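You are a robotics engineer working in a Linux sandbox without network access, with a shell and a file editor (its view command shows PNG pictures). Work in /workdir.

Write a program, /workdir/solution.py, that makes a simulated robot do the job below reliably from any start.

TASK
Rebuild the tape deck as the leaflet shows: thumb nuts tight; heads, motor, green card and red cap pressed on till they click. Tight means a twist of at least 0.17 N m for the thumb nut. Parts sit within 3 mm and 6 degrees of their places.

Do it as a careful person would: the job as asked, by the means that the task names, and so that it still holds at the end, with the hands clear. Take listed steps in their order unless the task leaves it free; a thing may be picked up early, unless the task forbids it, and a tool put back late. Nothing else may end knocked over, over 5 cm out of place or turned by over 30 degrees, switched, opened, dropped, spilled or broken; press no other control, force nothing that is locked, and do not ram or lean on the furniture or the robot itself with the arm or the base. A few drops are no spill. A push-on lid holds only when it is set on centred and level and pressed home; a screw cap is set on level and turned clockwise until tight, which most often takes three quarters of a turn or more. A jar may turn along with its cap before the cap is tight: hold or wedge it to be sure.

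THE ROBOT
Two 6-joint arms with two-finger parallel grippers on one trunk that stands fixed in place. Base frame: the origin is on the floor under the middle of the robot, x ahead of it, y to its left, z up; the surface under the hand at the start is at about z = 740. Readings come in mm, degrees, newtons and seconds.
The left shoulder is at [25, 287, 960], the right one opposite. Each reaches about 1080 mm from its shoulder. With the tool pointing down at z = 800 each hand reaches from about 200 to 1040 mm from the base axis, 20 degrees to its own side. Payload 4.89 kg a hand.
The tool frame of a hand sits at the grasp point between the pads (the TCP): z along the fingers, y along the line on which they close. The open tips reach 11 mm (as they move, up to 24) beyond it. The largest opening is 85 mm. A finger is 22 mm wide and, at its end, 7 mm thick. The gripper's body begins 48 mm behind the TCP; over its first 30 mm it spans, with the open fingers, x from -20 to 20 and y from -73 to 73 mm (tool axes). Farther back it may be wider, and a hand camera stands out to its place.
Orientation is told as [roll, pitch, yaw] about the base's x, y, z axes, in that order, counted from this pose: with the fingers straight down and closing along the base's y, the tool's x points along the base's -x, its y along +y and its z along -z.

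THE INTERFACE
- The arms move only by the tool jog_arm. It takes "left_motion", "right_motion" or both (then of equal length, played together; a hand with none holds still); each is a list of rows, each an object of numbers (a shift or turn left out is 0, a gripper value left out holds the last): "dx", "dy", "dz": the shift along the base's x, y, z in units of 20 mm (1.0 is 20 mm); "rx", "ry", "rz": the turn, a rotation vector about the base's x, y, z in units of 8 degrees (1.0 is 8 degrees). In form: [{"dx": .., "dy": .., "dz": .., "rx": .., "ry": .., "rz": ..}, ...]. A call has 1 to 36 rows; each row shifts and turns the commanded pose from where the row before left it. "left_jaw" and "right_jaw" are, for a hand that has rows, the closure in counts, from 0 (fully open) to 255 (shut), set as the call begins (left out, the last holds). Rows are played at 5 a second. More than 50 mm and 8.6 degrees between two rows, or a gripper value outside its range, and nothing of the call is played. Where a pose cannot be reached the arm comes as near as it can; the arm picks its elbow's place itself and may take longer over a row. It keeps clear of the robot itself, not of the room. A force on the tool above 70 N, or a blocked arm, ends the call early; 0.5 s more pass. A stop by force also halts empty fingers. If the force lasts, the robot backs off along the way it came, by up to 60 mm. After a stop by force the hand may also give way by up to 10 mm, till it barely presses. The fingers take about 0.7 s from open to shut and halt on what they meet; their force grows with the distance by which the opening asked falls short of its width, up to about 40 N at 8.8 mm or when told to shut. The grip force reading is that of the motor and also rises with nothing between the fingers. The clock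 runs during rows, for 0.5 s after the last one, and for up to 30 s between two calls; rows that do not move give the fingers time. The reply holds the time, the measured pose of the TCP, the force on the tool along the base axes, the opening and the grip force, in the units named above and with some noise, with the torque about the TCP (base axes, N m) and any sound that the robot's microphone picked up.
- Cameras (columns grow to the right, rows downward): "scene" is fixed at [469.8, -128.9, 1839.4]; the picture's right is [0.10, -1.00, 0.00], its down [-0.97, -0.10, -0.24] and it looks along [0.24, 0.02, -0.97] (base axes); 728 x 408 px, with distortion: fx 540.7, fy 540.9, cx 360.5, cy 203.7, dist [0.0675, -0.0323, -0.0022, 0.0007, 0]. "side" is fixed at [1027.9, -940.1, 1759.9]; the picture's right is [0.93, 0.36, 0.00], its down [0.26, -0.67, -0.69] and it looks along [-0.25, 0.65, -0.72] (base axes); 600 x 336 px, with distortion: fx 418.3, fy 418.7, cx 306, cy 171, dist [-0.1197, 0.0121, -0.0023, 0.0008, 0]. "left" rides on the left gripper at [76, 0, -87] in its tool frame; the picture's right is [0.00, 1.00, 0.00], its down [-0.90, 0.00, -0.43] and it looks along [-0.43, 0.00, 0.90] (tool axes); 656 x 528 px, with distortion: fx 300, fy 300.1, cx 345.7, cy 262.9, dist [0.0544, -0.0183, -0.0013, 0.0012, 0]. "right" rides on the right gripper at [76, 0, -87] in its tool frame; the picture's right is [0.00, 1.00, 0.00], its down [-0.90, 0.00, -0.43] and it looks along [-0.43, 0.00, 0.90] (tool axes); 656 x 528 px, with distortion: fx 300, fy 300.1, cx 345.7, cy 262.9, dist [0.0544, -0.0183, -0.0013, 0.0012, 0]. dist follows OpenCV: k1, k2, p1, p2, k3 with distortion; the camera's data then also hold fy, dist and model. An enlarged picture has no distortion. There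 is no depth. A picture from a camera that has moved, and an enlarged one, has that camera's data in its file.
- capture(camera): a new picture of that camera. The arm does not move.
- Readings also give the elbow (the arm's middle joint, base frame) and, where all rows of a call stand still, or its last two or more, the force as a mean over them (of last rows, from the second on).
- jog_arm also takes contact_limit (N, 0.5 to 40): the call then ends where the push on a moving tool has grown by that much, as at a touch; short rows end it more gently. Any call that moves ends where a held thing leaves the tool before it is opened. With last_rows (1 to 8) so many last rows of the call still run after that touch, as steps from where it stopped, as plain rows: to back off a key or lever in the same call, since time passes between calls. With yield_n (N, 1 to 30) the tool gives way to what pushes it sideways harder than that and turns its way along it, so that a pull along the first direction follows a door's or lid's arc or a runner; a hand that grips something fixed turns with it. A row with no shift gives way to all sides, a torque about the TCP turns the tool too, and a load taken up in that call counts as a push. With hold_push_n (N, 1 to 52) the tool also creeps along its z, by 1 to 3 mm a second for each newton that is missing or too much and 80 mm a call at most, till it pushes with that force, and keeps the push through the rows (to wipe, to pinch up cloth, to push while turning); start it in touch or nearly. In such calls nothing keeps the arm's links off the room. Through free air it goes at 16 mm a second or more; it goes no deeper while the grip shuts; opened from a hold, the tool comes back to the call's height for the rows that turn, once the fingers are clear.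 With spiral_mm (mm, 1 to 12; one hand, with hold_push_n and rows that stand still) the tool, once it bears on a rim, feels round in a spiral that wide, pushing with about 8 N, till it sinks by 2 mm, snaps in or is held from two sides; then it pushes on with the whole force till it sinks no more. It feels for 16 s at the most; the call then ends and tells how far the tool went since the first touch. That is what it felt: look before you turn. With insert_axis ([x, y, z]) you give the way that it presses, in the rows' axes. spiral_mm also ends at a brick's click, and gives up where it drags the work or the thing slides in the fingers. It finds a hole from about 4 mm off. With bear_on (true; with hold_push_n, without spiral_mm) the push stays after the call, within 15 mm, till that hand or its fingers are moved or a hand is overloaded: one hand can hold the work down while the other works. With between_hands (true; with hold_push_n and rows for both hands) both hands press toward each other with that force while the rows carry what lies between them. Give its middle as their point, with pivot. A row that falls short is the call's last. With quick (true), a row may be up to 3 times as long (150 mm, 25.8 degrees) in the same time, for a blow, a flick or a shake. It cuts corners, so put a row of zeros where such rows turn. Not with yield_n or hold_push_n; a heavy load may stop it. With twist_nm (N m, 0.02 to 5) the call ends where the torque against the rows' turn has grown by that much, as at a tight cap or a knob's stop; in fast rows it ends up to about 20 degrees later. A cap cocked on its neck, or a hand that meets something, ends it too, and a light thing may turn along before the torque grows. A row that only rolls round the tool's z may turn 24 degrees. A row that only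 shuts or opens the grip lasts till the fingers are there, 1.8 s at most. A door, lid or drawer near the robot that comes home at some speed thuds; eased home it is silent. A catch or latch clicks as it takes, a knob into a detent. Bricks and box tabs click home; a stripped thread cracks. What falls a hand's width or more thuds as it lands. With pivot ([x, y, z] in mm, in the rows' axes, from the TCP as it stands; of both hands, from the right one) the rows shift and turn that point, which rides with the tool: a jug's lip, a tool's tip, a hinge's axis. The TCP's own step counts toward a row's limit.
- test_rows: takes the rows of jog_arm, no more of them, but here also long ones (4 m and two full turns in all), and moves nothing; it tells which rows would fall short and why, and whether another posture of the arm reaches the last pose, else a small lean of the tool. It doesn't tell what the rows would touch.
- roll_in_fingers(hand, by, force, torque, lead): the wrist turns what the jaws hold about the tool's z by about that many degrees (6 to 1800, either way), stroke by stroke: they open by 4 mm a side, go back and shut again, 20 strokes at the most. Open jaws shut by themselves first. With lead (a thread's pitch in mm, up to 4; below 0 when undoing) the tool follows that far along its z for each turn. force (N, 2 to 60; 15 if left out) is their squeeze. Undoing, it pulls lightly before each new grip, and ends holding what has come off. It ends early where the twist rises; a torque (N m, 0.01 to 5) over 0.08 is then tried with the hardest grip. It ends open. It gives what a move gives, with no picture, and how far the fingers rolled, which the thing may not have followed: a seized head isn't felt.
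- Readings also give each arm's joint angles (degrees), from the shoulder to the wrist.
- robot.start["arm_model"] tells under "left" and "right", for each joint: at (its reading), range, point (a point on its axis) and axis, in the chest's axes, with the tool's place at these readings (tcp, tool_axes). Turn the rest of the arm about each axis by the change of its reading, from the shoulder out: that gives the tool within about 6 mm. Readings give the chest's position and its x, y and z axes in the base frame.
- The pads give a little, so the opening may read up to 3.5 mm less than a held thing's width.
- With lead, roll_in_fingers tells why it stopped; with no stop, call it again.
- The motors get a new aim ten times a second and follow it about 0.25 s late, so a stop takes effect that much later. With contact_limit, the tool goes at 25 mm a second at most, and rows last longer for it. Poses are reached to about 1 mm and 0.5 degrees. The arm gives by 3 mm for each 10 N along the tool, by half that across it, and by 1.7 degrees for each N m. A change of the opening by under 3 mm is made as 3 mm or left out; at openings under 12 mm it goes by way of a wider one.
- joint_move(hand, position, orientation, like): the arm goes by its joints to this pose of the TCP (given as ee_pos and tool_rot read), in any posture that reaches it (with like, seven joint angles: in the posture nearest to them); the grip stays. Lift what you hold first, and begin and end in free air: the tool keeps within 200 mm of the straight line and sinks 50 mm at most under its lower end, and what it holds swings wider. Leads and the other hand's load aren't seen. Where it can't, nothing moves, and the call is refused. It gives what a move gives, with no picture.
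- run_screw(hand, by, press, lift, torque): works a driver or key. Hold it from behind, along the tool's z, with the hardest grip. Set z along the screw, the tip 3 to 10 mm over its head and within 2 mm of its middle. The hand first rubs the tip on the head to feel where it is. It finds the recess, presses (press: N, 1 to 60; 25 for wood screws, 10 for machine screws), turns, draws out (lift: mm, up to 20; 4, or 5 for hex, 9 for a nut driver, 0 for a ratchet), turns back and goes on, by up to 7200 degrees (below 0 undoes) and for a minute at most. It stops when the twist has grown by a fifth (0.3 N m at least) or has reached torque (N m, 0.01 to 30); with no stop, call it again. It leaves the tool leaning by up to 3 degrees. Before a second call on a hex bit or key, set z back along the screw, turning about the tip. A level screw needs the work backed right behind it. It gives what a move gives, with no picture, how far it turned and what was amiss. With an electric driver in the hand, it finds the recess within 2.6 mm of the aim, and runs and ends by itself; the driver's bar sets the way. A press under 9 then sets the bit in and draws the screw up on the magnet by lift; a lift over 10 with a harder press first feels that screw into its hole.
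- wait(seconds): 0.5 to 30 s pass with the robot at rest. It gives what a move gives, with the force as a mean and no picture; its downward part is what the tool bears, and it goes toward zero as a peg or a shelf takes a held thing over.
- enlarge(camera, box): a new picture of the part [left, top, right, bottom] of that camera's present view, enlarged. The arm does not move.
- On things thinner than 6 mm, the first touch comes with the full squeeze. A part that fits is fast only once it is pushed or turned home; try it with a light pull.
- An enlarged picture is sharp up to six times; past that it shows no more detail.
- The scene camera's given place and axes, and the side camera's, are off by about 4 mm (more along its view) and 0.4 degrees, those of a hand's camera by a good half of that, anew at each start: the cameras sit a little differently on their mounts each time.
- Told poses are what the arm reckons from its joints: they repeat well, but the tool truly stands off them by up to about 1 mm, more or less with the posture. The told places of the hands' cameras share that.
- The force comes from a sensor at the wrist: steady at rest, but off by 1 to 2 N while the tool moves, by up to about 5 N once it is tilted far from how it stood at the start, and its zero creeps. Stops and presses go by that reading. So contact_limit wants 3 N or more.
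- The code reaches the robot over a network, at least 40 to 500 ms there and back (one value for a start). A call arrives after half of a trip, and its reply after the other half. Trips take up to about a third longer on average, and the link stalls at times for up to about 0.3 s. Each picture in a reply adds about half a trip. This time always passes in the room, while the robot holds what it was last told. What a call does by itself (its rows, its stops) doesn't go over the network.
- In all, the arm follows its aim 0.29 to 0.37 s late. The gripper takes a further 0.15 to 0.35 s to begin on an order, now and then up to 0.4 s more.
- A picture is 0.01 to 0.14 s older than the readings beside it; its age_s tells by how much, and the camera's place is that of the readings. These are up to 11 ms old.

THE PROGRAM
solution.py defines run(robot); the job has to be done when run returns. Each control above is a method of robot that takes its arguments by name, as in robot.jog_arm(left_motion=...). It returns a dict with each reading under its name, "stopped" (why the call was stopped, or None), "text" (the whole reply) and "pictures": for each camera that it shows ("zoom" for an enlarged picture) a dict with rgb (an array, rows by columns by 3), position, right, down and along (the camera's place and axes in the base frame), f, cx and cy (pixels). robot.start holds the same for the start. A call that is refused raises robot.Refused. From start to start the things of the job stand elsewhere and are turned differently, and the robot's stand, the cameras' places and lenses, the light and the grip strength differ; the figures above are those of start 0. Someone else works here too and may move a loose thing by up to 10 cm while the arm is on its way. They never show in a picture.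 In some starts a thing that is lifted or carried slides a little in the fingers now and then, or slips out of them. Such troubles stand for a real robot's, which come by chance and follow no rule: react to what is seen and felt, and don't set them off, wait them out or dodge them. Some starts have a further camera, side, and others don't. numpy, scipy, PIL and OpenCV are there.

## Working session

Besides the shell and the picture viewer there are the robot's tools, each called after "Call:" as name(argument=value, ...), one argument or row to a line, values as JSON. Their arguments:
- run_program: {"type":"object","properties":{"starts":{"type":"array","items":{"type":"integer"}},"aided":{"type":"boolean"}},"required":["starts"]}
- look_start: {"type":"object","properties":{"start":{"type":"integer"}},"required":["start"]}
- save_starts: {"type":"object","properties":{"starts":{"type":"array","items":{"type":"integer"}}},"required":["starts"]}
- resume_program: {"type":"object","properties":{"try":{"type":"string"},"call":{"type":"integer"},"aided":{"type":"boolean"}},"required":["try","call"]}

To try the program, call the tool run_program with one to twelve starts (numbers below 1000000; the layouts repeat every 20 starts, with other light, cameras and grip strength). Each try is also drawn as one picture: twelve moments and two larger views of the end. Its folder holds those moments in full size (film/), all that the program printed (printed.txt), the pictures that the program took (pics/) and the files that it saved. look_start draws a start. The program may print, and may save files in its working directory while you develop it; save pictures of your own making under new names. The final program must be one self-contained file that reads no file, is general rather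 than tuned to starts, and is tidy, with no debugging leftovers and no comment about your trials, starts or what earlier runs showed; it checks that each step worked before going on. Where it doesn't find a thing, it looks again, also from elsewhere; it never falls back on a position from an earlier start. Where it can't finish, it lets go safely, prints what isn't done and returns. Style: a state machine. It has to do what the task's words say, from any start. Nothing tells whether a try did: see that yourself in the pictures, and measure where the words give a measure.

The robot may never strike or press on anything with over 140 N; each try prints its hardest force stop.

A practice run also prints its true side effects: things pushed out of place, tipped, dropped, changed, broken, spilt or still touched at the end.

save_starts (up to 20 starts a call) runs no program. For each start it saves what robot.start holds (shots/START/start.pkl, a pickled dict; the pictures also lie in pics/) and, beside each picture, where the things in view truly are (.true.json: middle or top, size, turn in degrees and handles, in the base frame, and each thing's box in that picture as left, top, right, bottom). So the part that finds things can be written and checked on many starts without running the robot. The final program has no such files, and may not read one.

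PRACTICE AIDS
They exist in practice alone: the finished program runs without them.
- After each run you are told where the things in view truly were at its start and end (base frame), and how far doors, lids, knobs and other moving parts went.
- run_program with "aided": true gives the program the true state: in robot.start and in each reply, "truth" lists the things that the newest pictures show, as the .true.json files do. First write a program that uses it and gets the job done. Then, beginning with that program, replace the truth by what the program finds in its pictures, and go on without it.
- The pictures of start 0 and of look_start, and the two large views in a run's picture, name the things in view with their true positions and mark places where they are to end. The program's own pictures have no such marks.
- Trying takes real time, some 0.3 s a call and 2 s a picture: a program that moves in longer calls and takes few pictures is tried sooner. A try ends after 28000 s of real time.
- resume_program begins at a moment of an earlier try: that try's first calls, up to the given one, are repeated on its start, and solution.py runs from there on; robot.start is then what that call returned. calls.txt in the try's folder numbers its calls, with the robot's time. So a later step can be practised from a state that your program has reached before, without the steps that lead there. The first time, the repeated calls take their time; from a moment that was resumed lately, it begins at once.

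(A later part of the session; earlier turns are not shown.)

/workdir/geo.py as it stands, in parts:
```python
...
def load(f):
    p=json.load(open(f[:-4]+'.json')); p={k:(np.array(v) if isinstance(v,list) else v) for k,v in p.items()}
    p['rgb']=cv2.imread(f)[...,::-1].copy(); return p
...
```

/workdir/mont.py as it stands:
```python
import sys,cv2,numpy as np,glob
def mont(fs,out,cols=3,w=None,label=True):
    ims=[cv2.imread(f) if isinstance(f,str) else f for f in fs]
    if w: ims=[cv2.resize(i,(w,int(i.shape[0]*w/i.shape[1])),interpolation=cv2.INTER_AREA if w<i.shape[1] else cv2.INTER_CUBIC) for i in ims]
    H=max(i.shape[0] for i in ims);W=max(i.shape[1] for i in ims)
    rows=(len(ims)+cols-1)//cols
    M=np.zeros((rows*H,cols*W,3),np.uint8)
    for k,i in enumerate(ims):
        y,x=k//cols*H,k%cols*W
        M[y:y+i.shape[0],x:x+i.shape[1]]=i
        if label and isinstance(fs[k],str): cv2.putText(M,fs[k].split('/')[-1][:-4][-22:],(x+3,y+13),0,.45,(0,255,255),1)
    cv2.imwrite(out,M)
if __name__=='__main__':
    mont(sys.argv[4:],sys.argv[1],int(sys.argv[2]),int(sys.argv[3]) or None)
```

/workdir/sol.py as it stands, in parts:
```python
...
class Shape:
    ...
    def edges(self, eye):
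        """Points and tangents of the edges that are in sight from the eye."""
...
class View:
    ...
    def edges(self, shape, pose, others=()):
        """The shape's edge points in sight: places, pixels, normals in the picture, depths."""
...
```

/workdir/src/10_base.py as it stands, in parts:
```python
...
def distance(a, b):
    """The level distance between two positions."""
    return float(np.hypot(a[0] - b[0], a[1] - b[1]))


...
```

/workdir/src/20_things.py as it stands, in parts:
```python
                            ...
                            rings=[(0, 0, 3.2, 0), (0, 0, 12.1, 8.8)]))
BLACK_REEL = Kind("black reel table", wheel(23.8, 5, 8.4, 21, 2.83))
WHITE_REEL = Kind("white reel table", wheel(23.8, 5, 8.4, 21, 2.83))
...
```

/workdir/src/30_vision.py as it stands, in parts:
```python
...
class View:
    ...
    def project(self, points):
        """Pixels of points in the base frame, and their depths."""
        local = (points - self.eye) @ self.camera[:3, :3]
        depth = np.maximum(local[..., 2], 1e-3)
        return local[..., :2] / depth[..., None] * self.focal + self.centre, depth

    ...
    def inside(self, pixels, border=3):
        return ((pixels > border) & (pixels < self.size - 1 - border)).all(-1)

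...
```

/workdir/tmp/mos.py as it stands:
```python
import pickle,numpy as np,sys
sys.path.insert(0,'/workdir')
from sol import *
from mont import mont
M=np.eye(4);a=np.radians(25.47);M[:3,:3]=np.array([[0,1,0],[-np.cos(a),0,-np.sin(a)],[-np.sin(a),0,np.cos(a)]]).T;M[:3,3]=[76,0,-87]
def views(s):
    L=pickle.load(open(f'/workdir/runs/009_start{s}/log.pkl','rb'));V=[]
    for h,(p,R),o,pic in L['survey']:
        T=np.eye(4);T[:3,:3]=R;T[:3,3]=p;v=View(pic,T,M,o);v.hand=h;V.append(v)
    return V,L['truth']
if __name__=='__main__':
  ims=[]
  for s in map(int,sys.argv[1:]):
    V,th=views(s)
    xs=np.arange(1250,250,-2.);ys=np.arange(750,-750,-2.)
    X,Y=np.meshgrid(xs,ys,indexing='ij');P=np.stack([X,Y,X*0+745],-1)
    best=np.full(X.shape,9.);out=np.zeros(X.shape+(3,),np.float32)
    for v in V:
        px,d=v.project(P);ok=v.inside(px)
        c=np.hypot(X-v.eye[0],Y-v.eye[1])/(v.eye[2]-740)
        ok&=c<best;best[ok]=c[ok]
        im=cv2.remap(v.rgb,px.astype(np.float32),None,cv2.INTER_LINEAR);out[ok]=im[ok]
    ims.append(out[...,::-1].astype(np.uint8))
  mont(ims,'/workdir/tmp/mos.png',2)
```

View /workdir/tmp/mos.png

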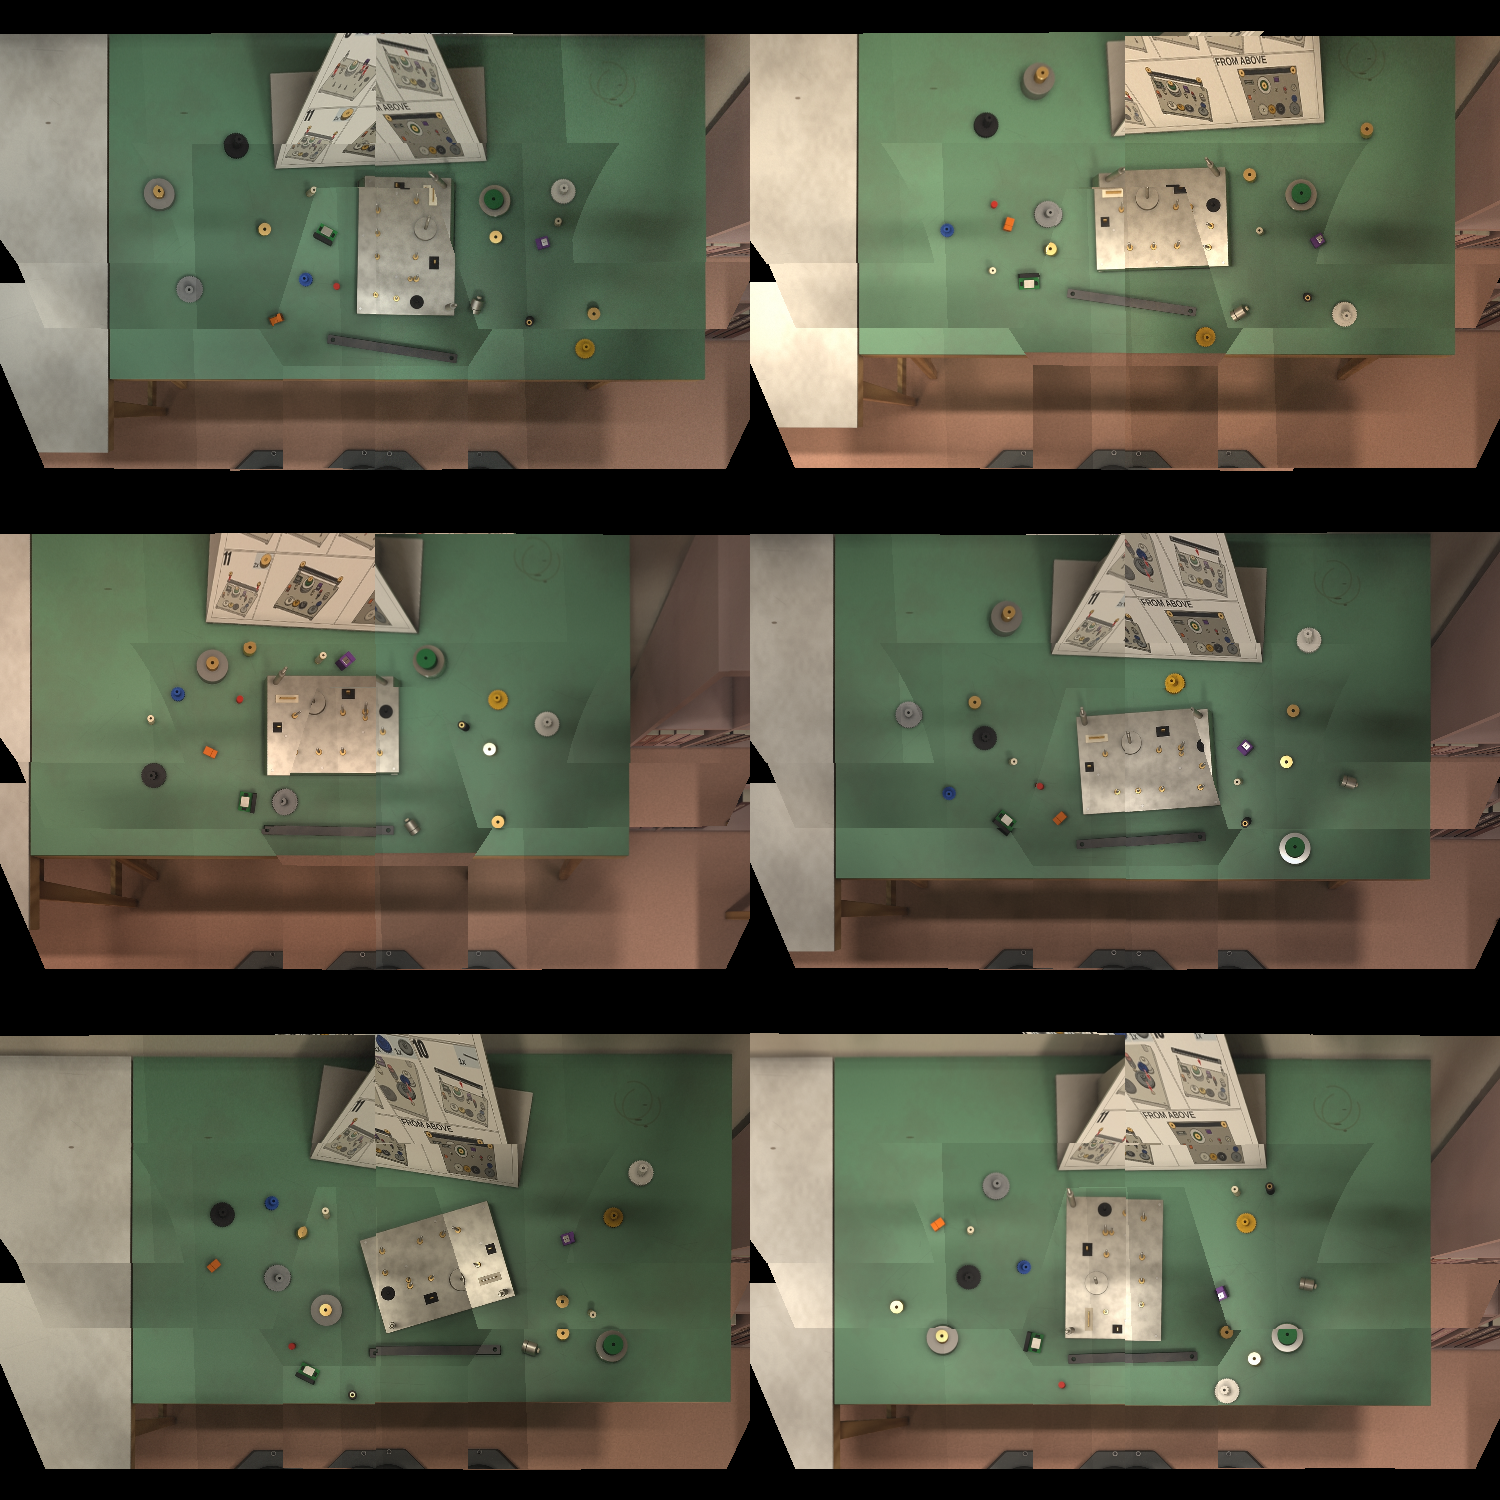

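```bash
cd /workdir && cat > tmp/fg.py <<'E'
import sys;sys.path.insert(0,'/workdir/tmp')
from mos import *
def tints(rgb):
    logs=np.log(cv2.GaussianBlur(rgb,(0,0),1.2)+6)
    r,g,b=logs[...,0],logs[...,1],logs[...,2]
    t=np.dstack([r-g,b-g,g])
    green=(t[...,0]<-0.12)&(t[...,1]<-0.05)
    ref=np.median(t[green],0)
    return t-ref,ref
if __name__=='__main__':
  ims=[]
  for s in range(20,30):
    V,th=views(s)
    print(s,[np.round(tints(V[i].rgb)[1],2) for i in (0,2,3,6,12,13,16)])
    for i in ((2,16) if s%2 else (6,13)):
        t,ref=tints(V[i].rgb)
        d=np.hypot(t[...,0],t[...,1])
        im=V[i].rgb[...,::-1].copy()
        ims.append(np.dstack([np.clip(d*1000,0,255)]*2+[np.where(d>.13,255,np.clip(d*1000,0,255))]).astype(np.uint8))
  mont(ims,'/workdir/tmp/mos.png',5,390)
E
python3 tmp/fg.py
```

```text
20 [array([-0.27, -0.22,  4.82], dtype=float32), array([-0.27, -0.23,  4.68], dtype=float32), array([-0.27, -0.23,  4.78], dtype=float32), array([-0.26, -0.24,  4.72], dtype=float32), array([-0.25, -0.26,  4.57], dtype=float32), array([-0.26, -0.23,  4.54], dtype=float32), array([-0.27, -0.25,  4.68], dtype=float32)]
21 [array([-0.21, -0.28,  5.11], dtype=float32), array([-0.19, -0.27,  4.99], dtype=float32), array([-0.2 , -0.28,  5.07], dtype=float32), array([-0.2 , -0.28,  4.95], dtype=float32), array([-0.17, -0.32,  4.6 ], dtype=float32), array([-0.17, -0.3 ,  4.77], dtype=float32), array([-0.19, -0.32,  4.78], dtype=float32)]
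22 [array([-0.2 , -0.27,  4.64], dtype=float32), array([-0.2 , -0.27,  4.65], dtype=float32), array([-0.2 , -0.27,  4.64], dtype=float32), array([-0.2 , -0.28,  4.68], dtype=float32), array([-0.22, -0.27,  4.36], dtype=float32), array([-0.21, -0.24,  4.46], dtype=float32), array([-0.23, -0.26,  4.43], dtype=float32)]
23 [array([-0.17, -0.29,  4.75], dtype=float32), array([-0.16, -0.28,  4.79], dtype=float32), array([-0.16, -0.28,  4.81], dtype=float32), array([-0.16, -0.3 ,  4.7 ], dtype=float32), array([-0.21, -0.24,  4.51], dtype=float32), array([-0.22, -0.23,  4.82], dtype=float32), array([-0.23, -0.25,  4.61], dtype=float32)]
24 [array([-0.22, -0.24,  4.7 ], dtype=float32), array([-0.22, -0.24,  4.67], dtype=float32), array([-0.22, -0.24,  4.62], dtype=float32), array([-0.22, -0.25,  4.62], dtype=float32), array([-0.21, -0.24,  4.54], dtype=float32), array([-0.21, -0.23,  4.68], dtype=float32), array([-0.23, -0.24,  4.6 ], dtype=float32)]
25 [array([-0.23, -0.27,  4.72], dtype=float32), array([-0.23, -0.27,  4.67], dtype=float32), array([-0.23, -0.27,  4.67], dtype=float32), array([-0.23, -0.28,  4.59], dtype=float32), array([-0.22, -0.3 ,  4.52], dtype=float32), array([-0.22, -0.28,  4.57], dtype=float32), array([-0.24, -0.3 ,  4.54], dtype=float32)]
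26 [array([-0.16, -0.27,  4.71], dtype=float32), array([-0.16, -0.28,  4.65], dtype=float32), array([-0.16, -0.28,  4.67], dtype=float32), array([-0.17, -0.29,  4.62], dtype=float32), array([-0.18, -0.28,  4.4 ], dtype=float32), array([-0.19, -0.25,  4.56], dtype=float32), array([-0.2 , -0.27,  4.61], dtype=float32)]
27 [array([-0.21, -0.25,  4.97], dtype=float32), array([-0.2 , -0.25,  4.86], dtype=float32), array([-0.21, -0.25,  4.97], dtype=float32), array([-0.23, -0.27,  4.81], dtype=float32), array([-0.21, -0.27,  4.63], dtype=float32), array([-0.22, -0.25,  4.86], dtype=float32), array([-0.24, -0.27,  4.67], dtype=float32)]
28 [array([-0.22, -0.25,  4.73], dtype=float32), array([-0.21, -0.25,  4.73], dtype=float32), array([-0.21, -0.25,  4.69], dtype=float32), array([-0.23, -0.27,  4.57], dtype=float32), array([-0.21, -0.25,  4.42], dtype=float32), array([-0.23, -0.24,  4.78], dtype=float32), array([-0.23, -0.26,  4.5 ], dtype=float32)]
29 [array([-0.27, -0.22,  4.99], dtype=float32), array([-0.27, -0.22,  4.85], dtype=float32), array([-0.27, -0.22,  4.84], dtype=float32), array([-0.27, -0.23,  4.7 ], dtype=float32), array([-0.26, -0.24,  4.76], dtype=float32), array([-0.25, -0.21,  4.83], dtype=float32), array([-0.27, -0.23,  4.93], dtype=float32)]
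```

View /workdir/tmp/mos.png

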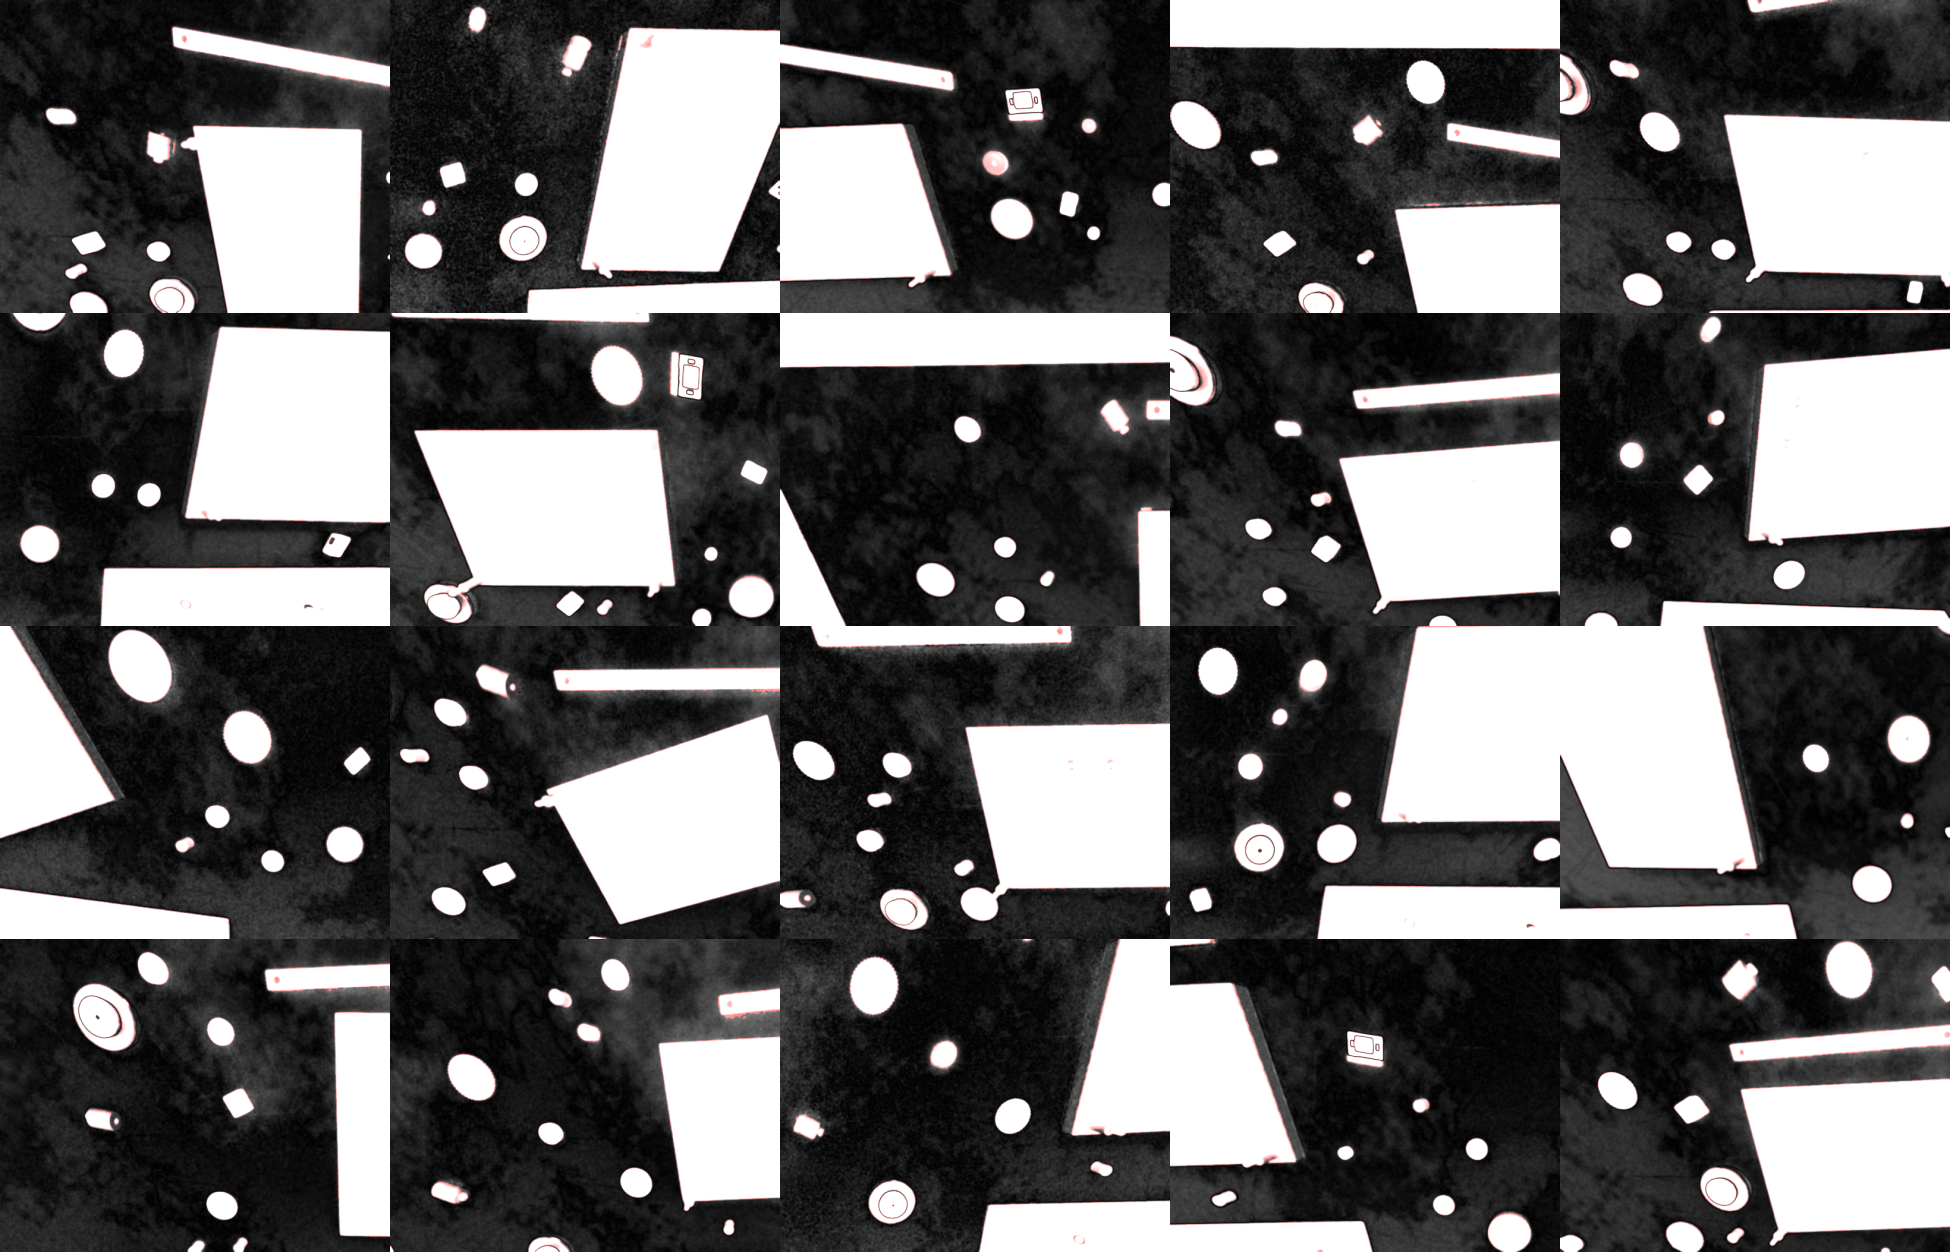

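```bash
cd /workdir && cat > tmp/st.py <<'E'
import sys;sys.path.insert(0,'/workdir/tmp')
from fg import *
from collections import defaultdict
np.set_printoptions(precision=2,suppress=True,linewidth=200)
xs=np.arange(250,1250,2.);ys=np.arange(-750,750,2.)
X,Y=np.meshgrid(xs,ys,indexing='ij')
def chart(V,z):
    P=np.stack([X,Y,X*0+z],-1);seen=np.zeros(X.shape,bool);bare=seen.copy()
    for v in V:
        px,d=v.project(P);ok=v.inside(px)
        f=cv2.remap(np.hypot(v.t[...,0],v.t[...,1]),px.astype(np.float32),None,cv2.INTER_LINEAR)>.11
        seen|=ok;bare|=ok&~f
    return seen,bare
ims=[];S=defaultdict(list)
for s in range(20,30):
    V,th=views(s)
    for v in V: v.t=tints(v.rgb)[0]
    seen,bare=chart(V,746)
    ims.append((seen*100+bare*155).astype(np.uint8)[::-1,::-1,None].repeat(3,2))
    m=cv2.morphologyEx((seen&~bare).astype(np.uint8),cv2.MORPH_CLOSE,np.ones((3,3)))
    n,lab,st,ce=cv2.connectedComponentsWithStats(m)
    for i in range(1,n):
        a=st[i,4]*4
        if a<20 or a>8000: continue
        p=np.array([250+2*ce[i,1],-750+2*ce[i,0],746])
        t=min(th,key=lambda t:distance(t['centre'],p))
        nm=t['name'] if distance(t['centre'],p)<12 else ('nut' if a<700 else 'card')
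        for v in sorted([v for v in V if v.inside(v.project(p)[0],30)],key=lambda v:distance(v.eye,p))[:3]:
            px=v.project(np.c_[X[lab==i],Y[lab==i],X[lab==i]*0+748])[0].astype(int).clip(0,[655,526])
            c=np.median(v.t[px[:,1],px[:,0]],0)
            if nm=='reel table': nm2=nm+str(c[2]>-.3)
            else: nm2=nm
            S[nm2].append([a,*c])
for k,v in S.items(): v=np.array(v);print(k.ljust(18),len(v),np.median(v,0),v.min(0),v.max(0))
mont(ims[:6],'/workdir/tmp/mos.png',3,600)
E
python3 tmp/st.py
```

```text
bridge bar         30 [4164.      0.26    0.2    -0.36] [3572.      0.25    0.18   -0.61] [4712.      0.29    0.21   -0.15]
idler gear         29 [1264.      0.52   -0.9     0.13] [1096.      0.5    -1.     -0.22] [1356.      0.54   -0.61    0.34]
erase head         30 [474.     0.85  -0.6   -0.19] [436.     0.78  -0.73  -0.43] [576.     0.89  -0.49  -0.06]
pinch roller       29 [200.     0.27   0.11  -0.73] [164.     0.21  -0.07  -1.29] [352.     0.39   0.19  -0.05]
nut                89 [504.     0.45  -0.26   0.19] [20.    0.1  -0.31 -0.81] [696.     0.5    0.21   0.92]
loading motor      27 [340.     0.3    0.08  -0.06] [140.     0.24   0.02  -0.34] [544.     0.34   0.13   0.42]
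large cam gear     27 [2076.      0.25    0.19    0.01] [1920.      0.24    0.19   -0.12] [2344.      0.27    0.21    0.1 ]
roller cap         30 [184.     1.2    0.06  -0.72] [140.     0.99  -0.    -0.83] [212.     1.28   0.09  -0.54]
small gear         28 [594.    -0.13   0.78  -0.48] [520.    -0.2    0.73  -0.54] [708.    -0.07   0.82  -0.4 ]
audio head         30 [704.     0.46   0.54  -0.58] [536.     0.29   0.34  -0.77] [860.     0.57   0.67  -0.36]
card               34 [1008.      0.17    0.09   -0.29] [708.     0.07  -0.3   -0.72] [1228.      0.44    0.13    0.73]
guide roller       58 [140.     0.27  -0.01  -0.01] [100.     0.21  -0.05  -0.27] [204.     0.32   0.06   0.5 ]
shiny drum half    27 [2728.      0.15    0.03   -0.2 ] [2188.     -0.35   -0.23   -0.41] [2996.      0.24    0.15    0.37]
dull drum half     24 [3142.      0.29    0.14   -0.04] [2500.      0.28    0.1    -0.26] [3768.      0.31    0.16    0.11]
reel tableTrue     23 [1920.      0.29    0.14    0.41] [1712.      0.27    0.1     0.09] [2132.      0.3     0.16    0.64]
reel tableFalse    24 [1644.      0.26    0.22   -0.94] [1464.      0.24    0.2    -1.1 ] [1824.      0.28    0.23   -0.71]
```

View /workdir/tmp/mos.png

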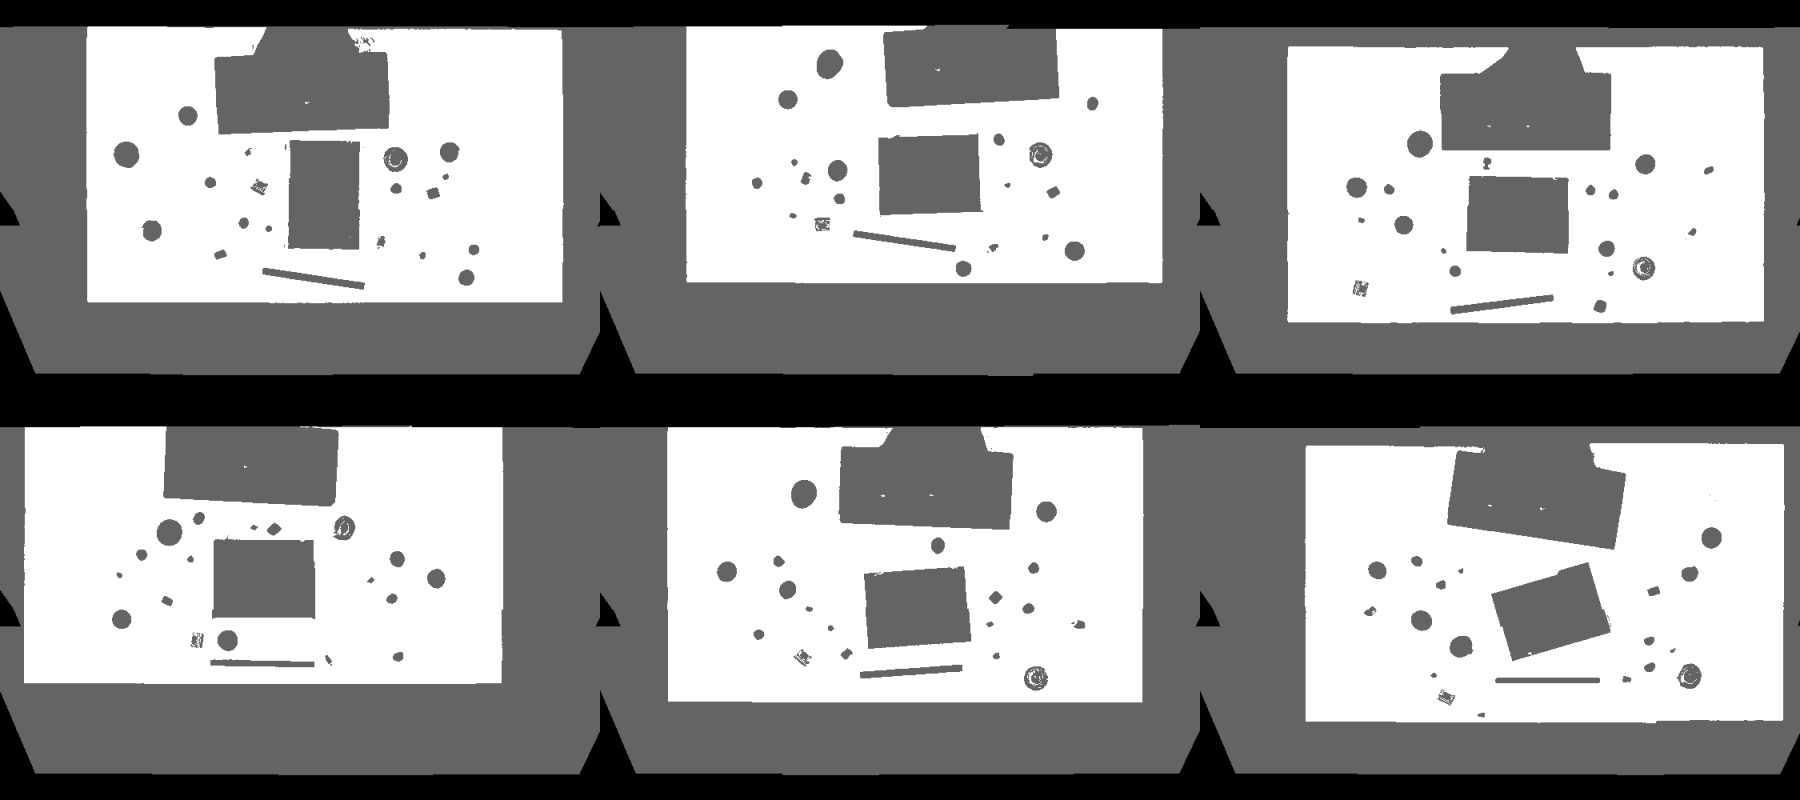

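```bash
cd /workdir && cat > dbg.py <<'E'
import numpy as np,cv2
import sol
def overlay(view,items,others=(),text='',scale=1):
    im=np.ascontiguousarray(view.rgb[...,::-1].astype(np.uint8))
    if scale!=1: im=cv2.resize(im,None,fx=scale,fy=scale,interpolation=cv2.INTER_CUBIC)
    for k,(shape,pose) in enumerate(items):
        _,px,_,_=view.edges(shape,pose,others)
        for p in px: cv2.circle(im,tuple((((p+.5)*scale-.5)*16).astype(int)),10,[(0,0,255),(255,255,0),(255,0,255)][k%3],-1,cv2.LINE_AA,4)
    cv2.putText(im,text,(4,18),0,.6,(0,255,255),1,cv2.LINE_AA)
    return im
E
python3 - <<'E'
import pickle,numpy as np
from mont import mont
L=pickle.load(open('runs/005_start19/log.pkl','rb'))
print([(i,l[0]) for i,l in enumerate(L)])
ims=[np.ascontiguousarray(l[3]['rgb'][...,::-1]) for l in L if any(k in l[0] for k in('head','card','motor','nut'))]
mont(ims,'tmp/m.png',5,390)
E
```

```text
[(0, 'guide roller'), (1, 'guide roller'), (2, 'guide roller'), (3, 'small gear'), (4, 'small gear'), (5, 'small gear'), (6, 'barend'), (7, 'barend'), (8, 'barend'), (9, 'card'), (10, 'card'), (11, 'card'), (12, 'card'), (13, 'card'), (14, 'card'), (15, 'card'), (16, 'erase head'), (17, 'erase head'), (18, 'erase head'), (19, 'erase head'), (20, 'erase head'), (21, 'erase head'), (22, 'erase head'), (23, 'roller cap'), (24, 'roller cap'), (25, 'roller cap'), (26, 'large cam gear'), (27, 'large cam gear'), (28, 'large cam gear'), (29, 'reel table'), (30, 'reel table'), (31, 'reel table'), (32, 'dull drum half'), (33, 'dull drum half'), (34, 'dull drum half'), (35, 'guide roller'), (36, 'guide roller'), (37, 'guide roller'), (38, 'loading motor'), (39, 'loading motor'), (40, 'loading motor'), (41, 'loading motor'), (42, 'loading motor'), (43, 'loading motor'), (44, 'loading motor'),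 (45, 'nut'), (46, 'nut'), (47, 'nut'), (48, 'idler gear'), (49, 'idler gear'), (50, 'idler gear'), (51, 'audio head'), (52, 'audio head'), (53, 'audio head'), (54, 'audio head'), (55, 'audio head'), (56, 'audio head'), (57, 'audio head'), (58, 'shiny drum half'), (59, 'shiny drum half'), (60, 'shiny drum half'), (61, 'reel table'), (62, 'reel table'), (63, 'reel table'), (64, 'pinch roller'), (65, 'pinch roller'), (66, 'pinch roller')]
```

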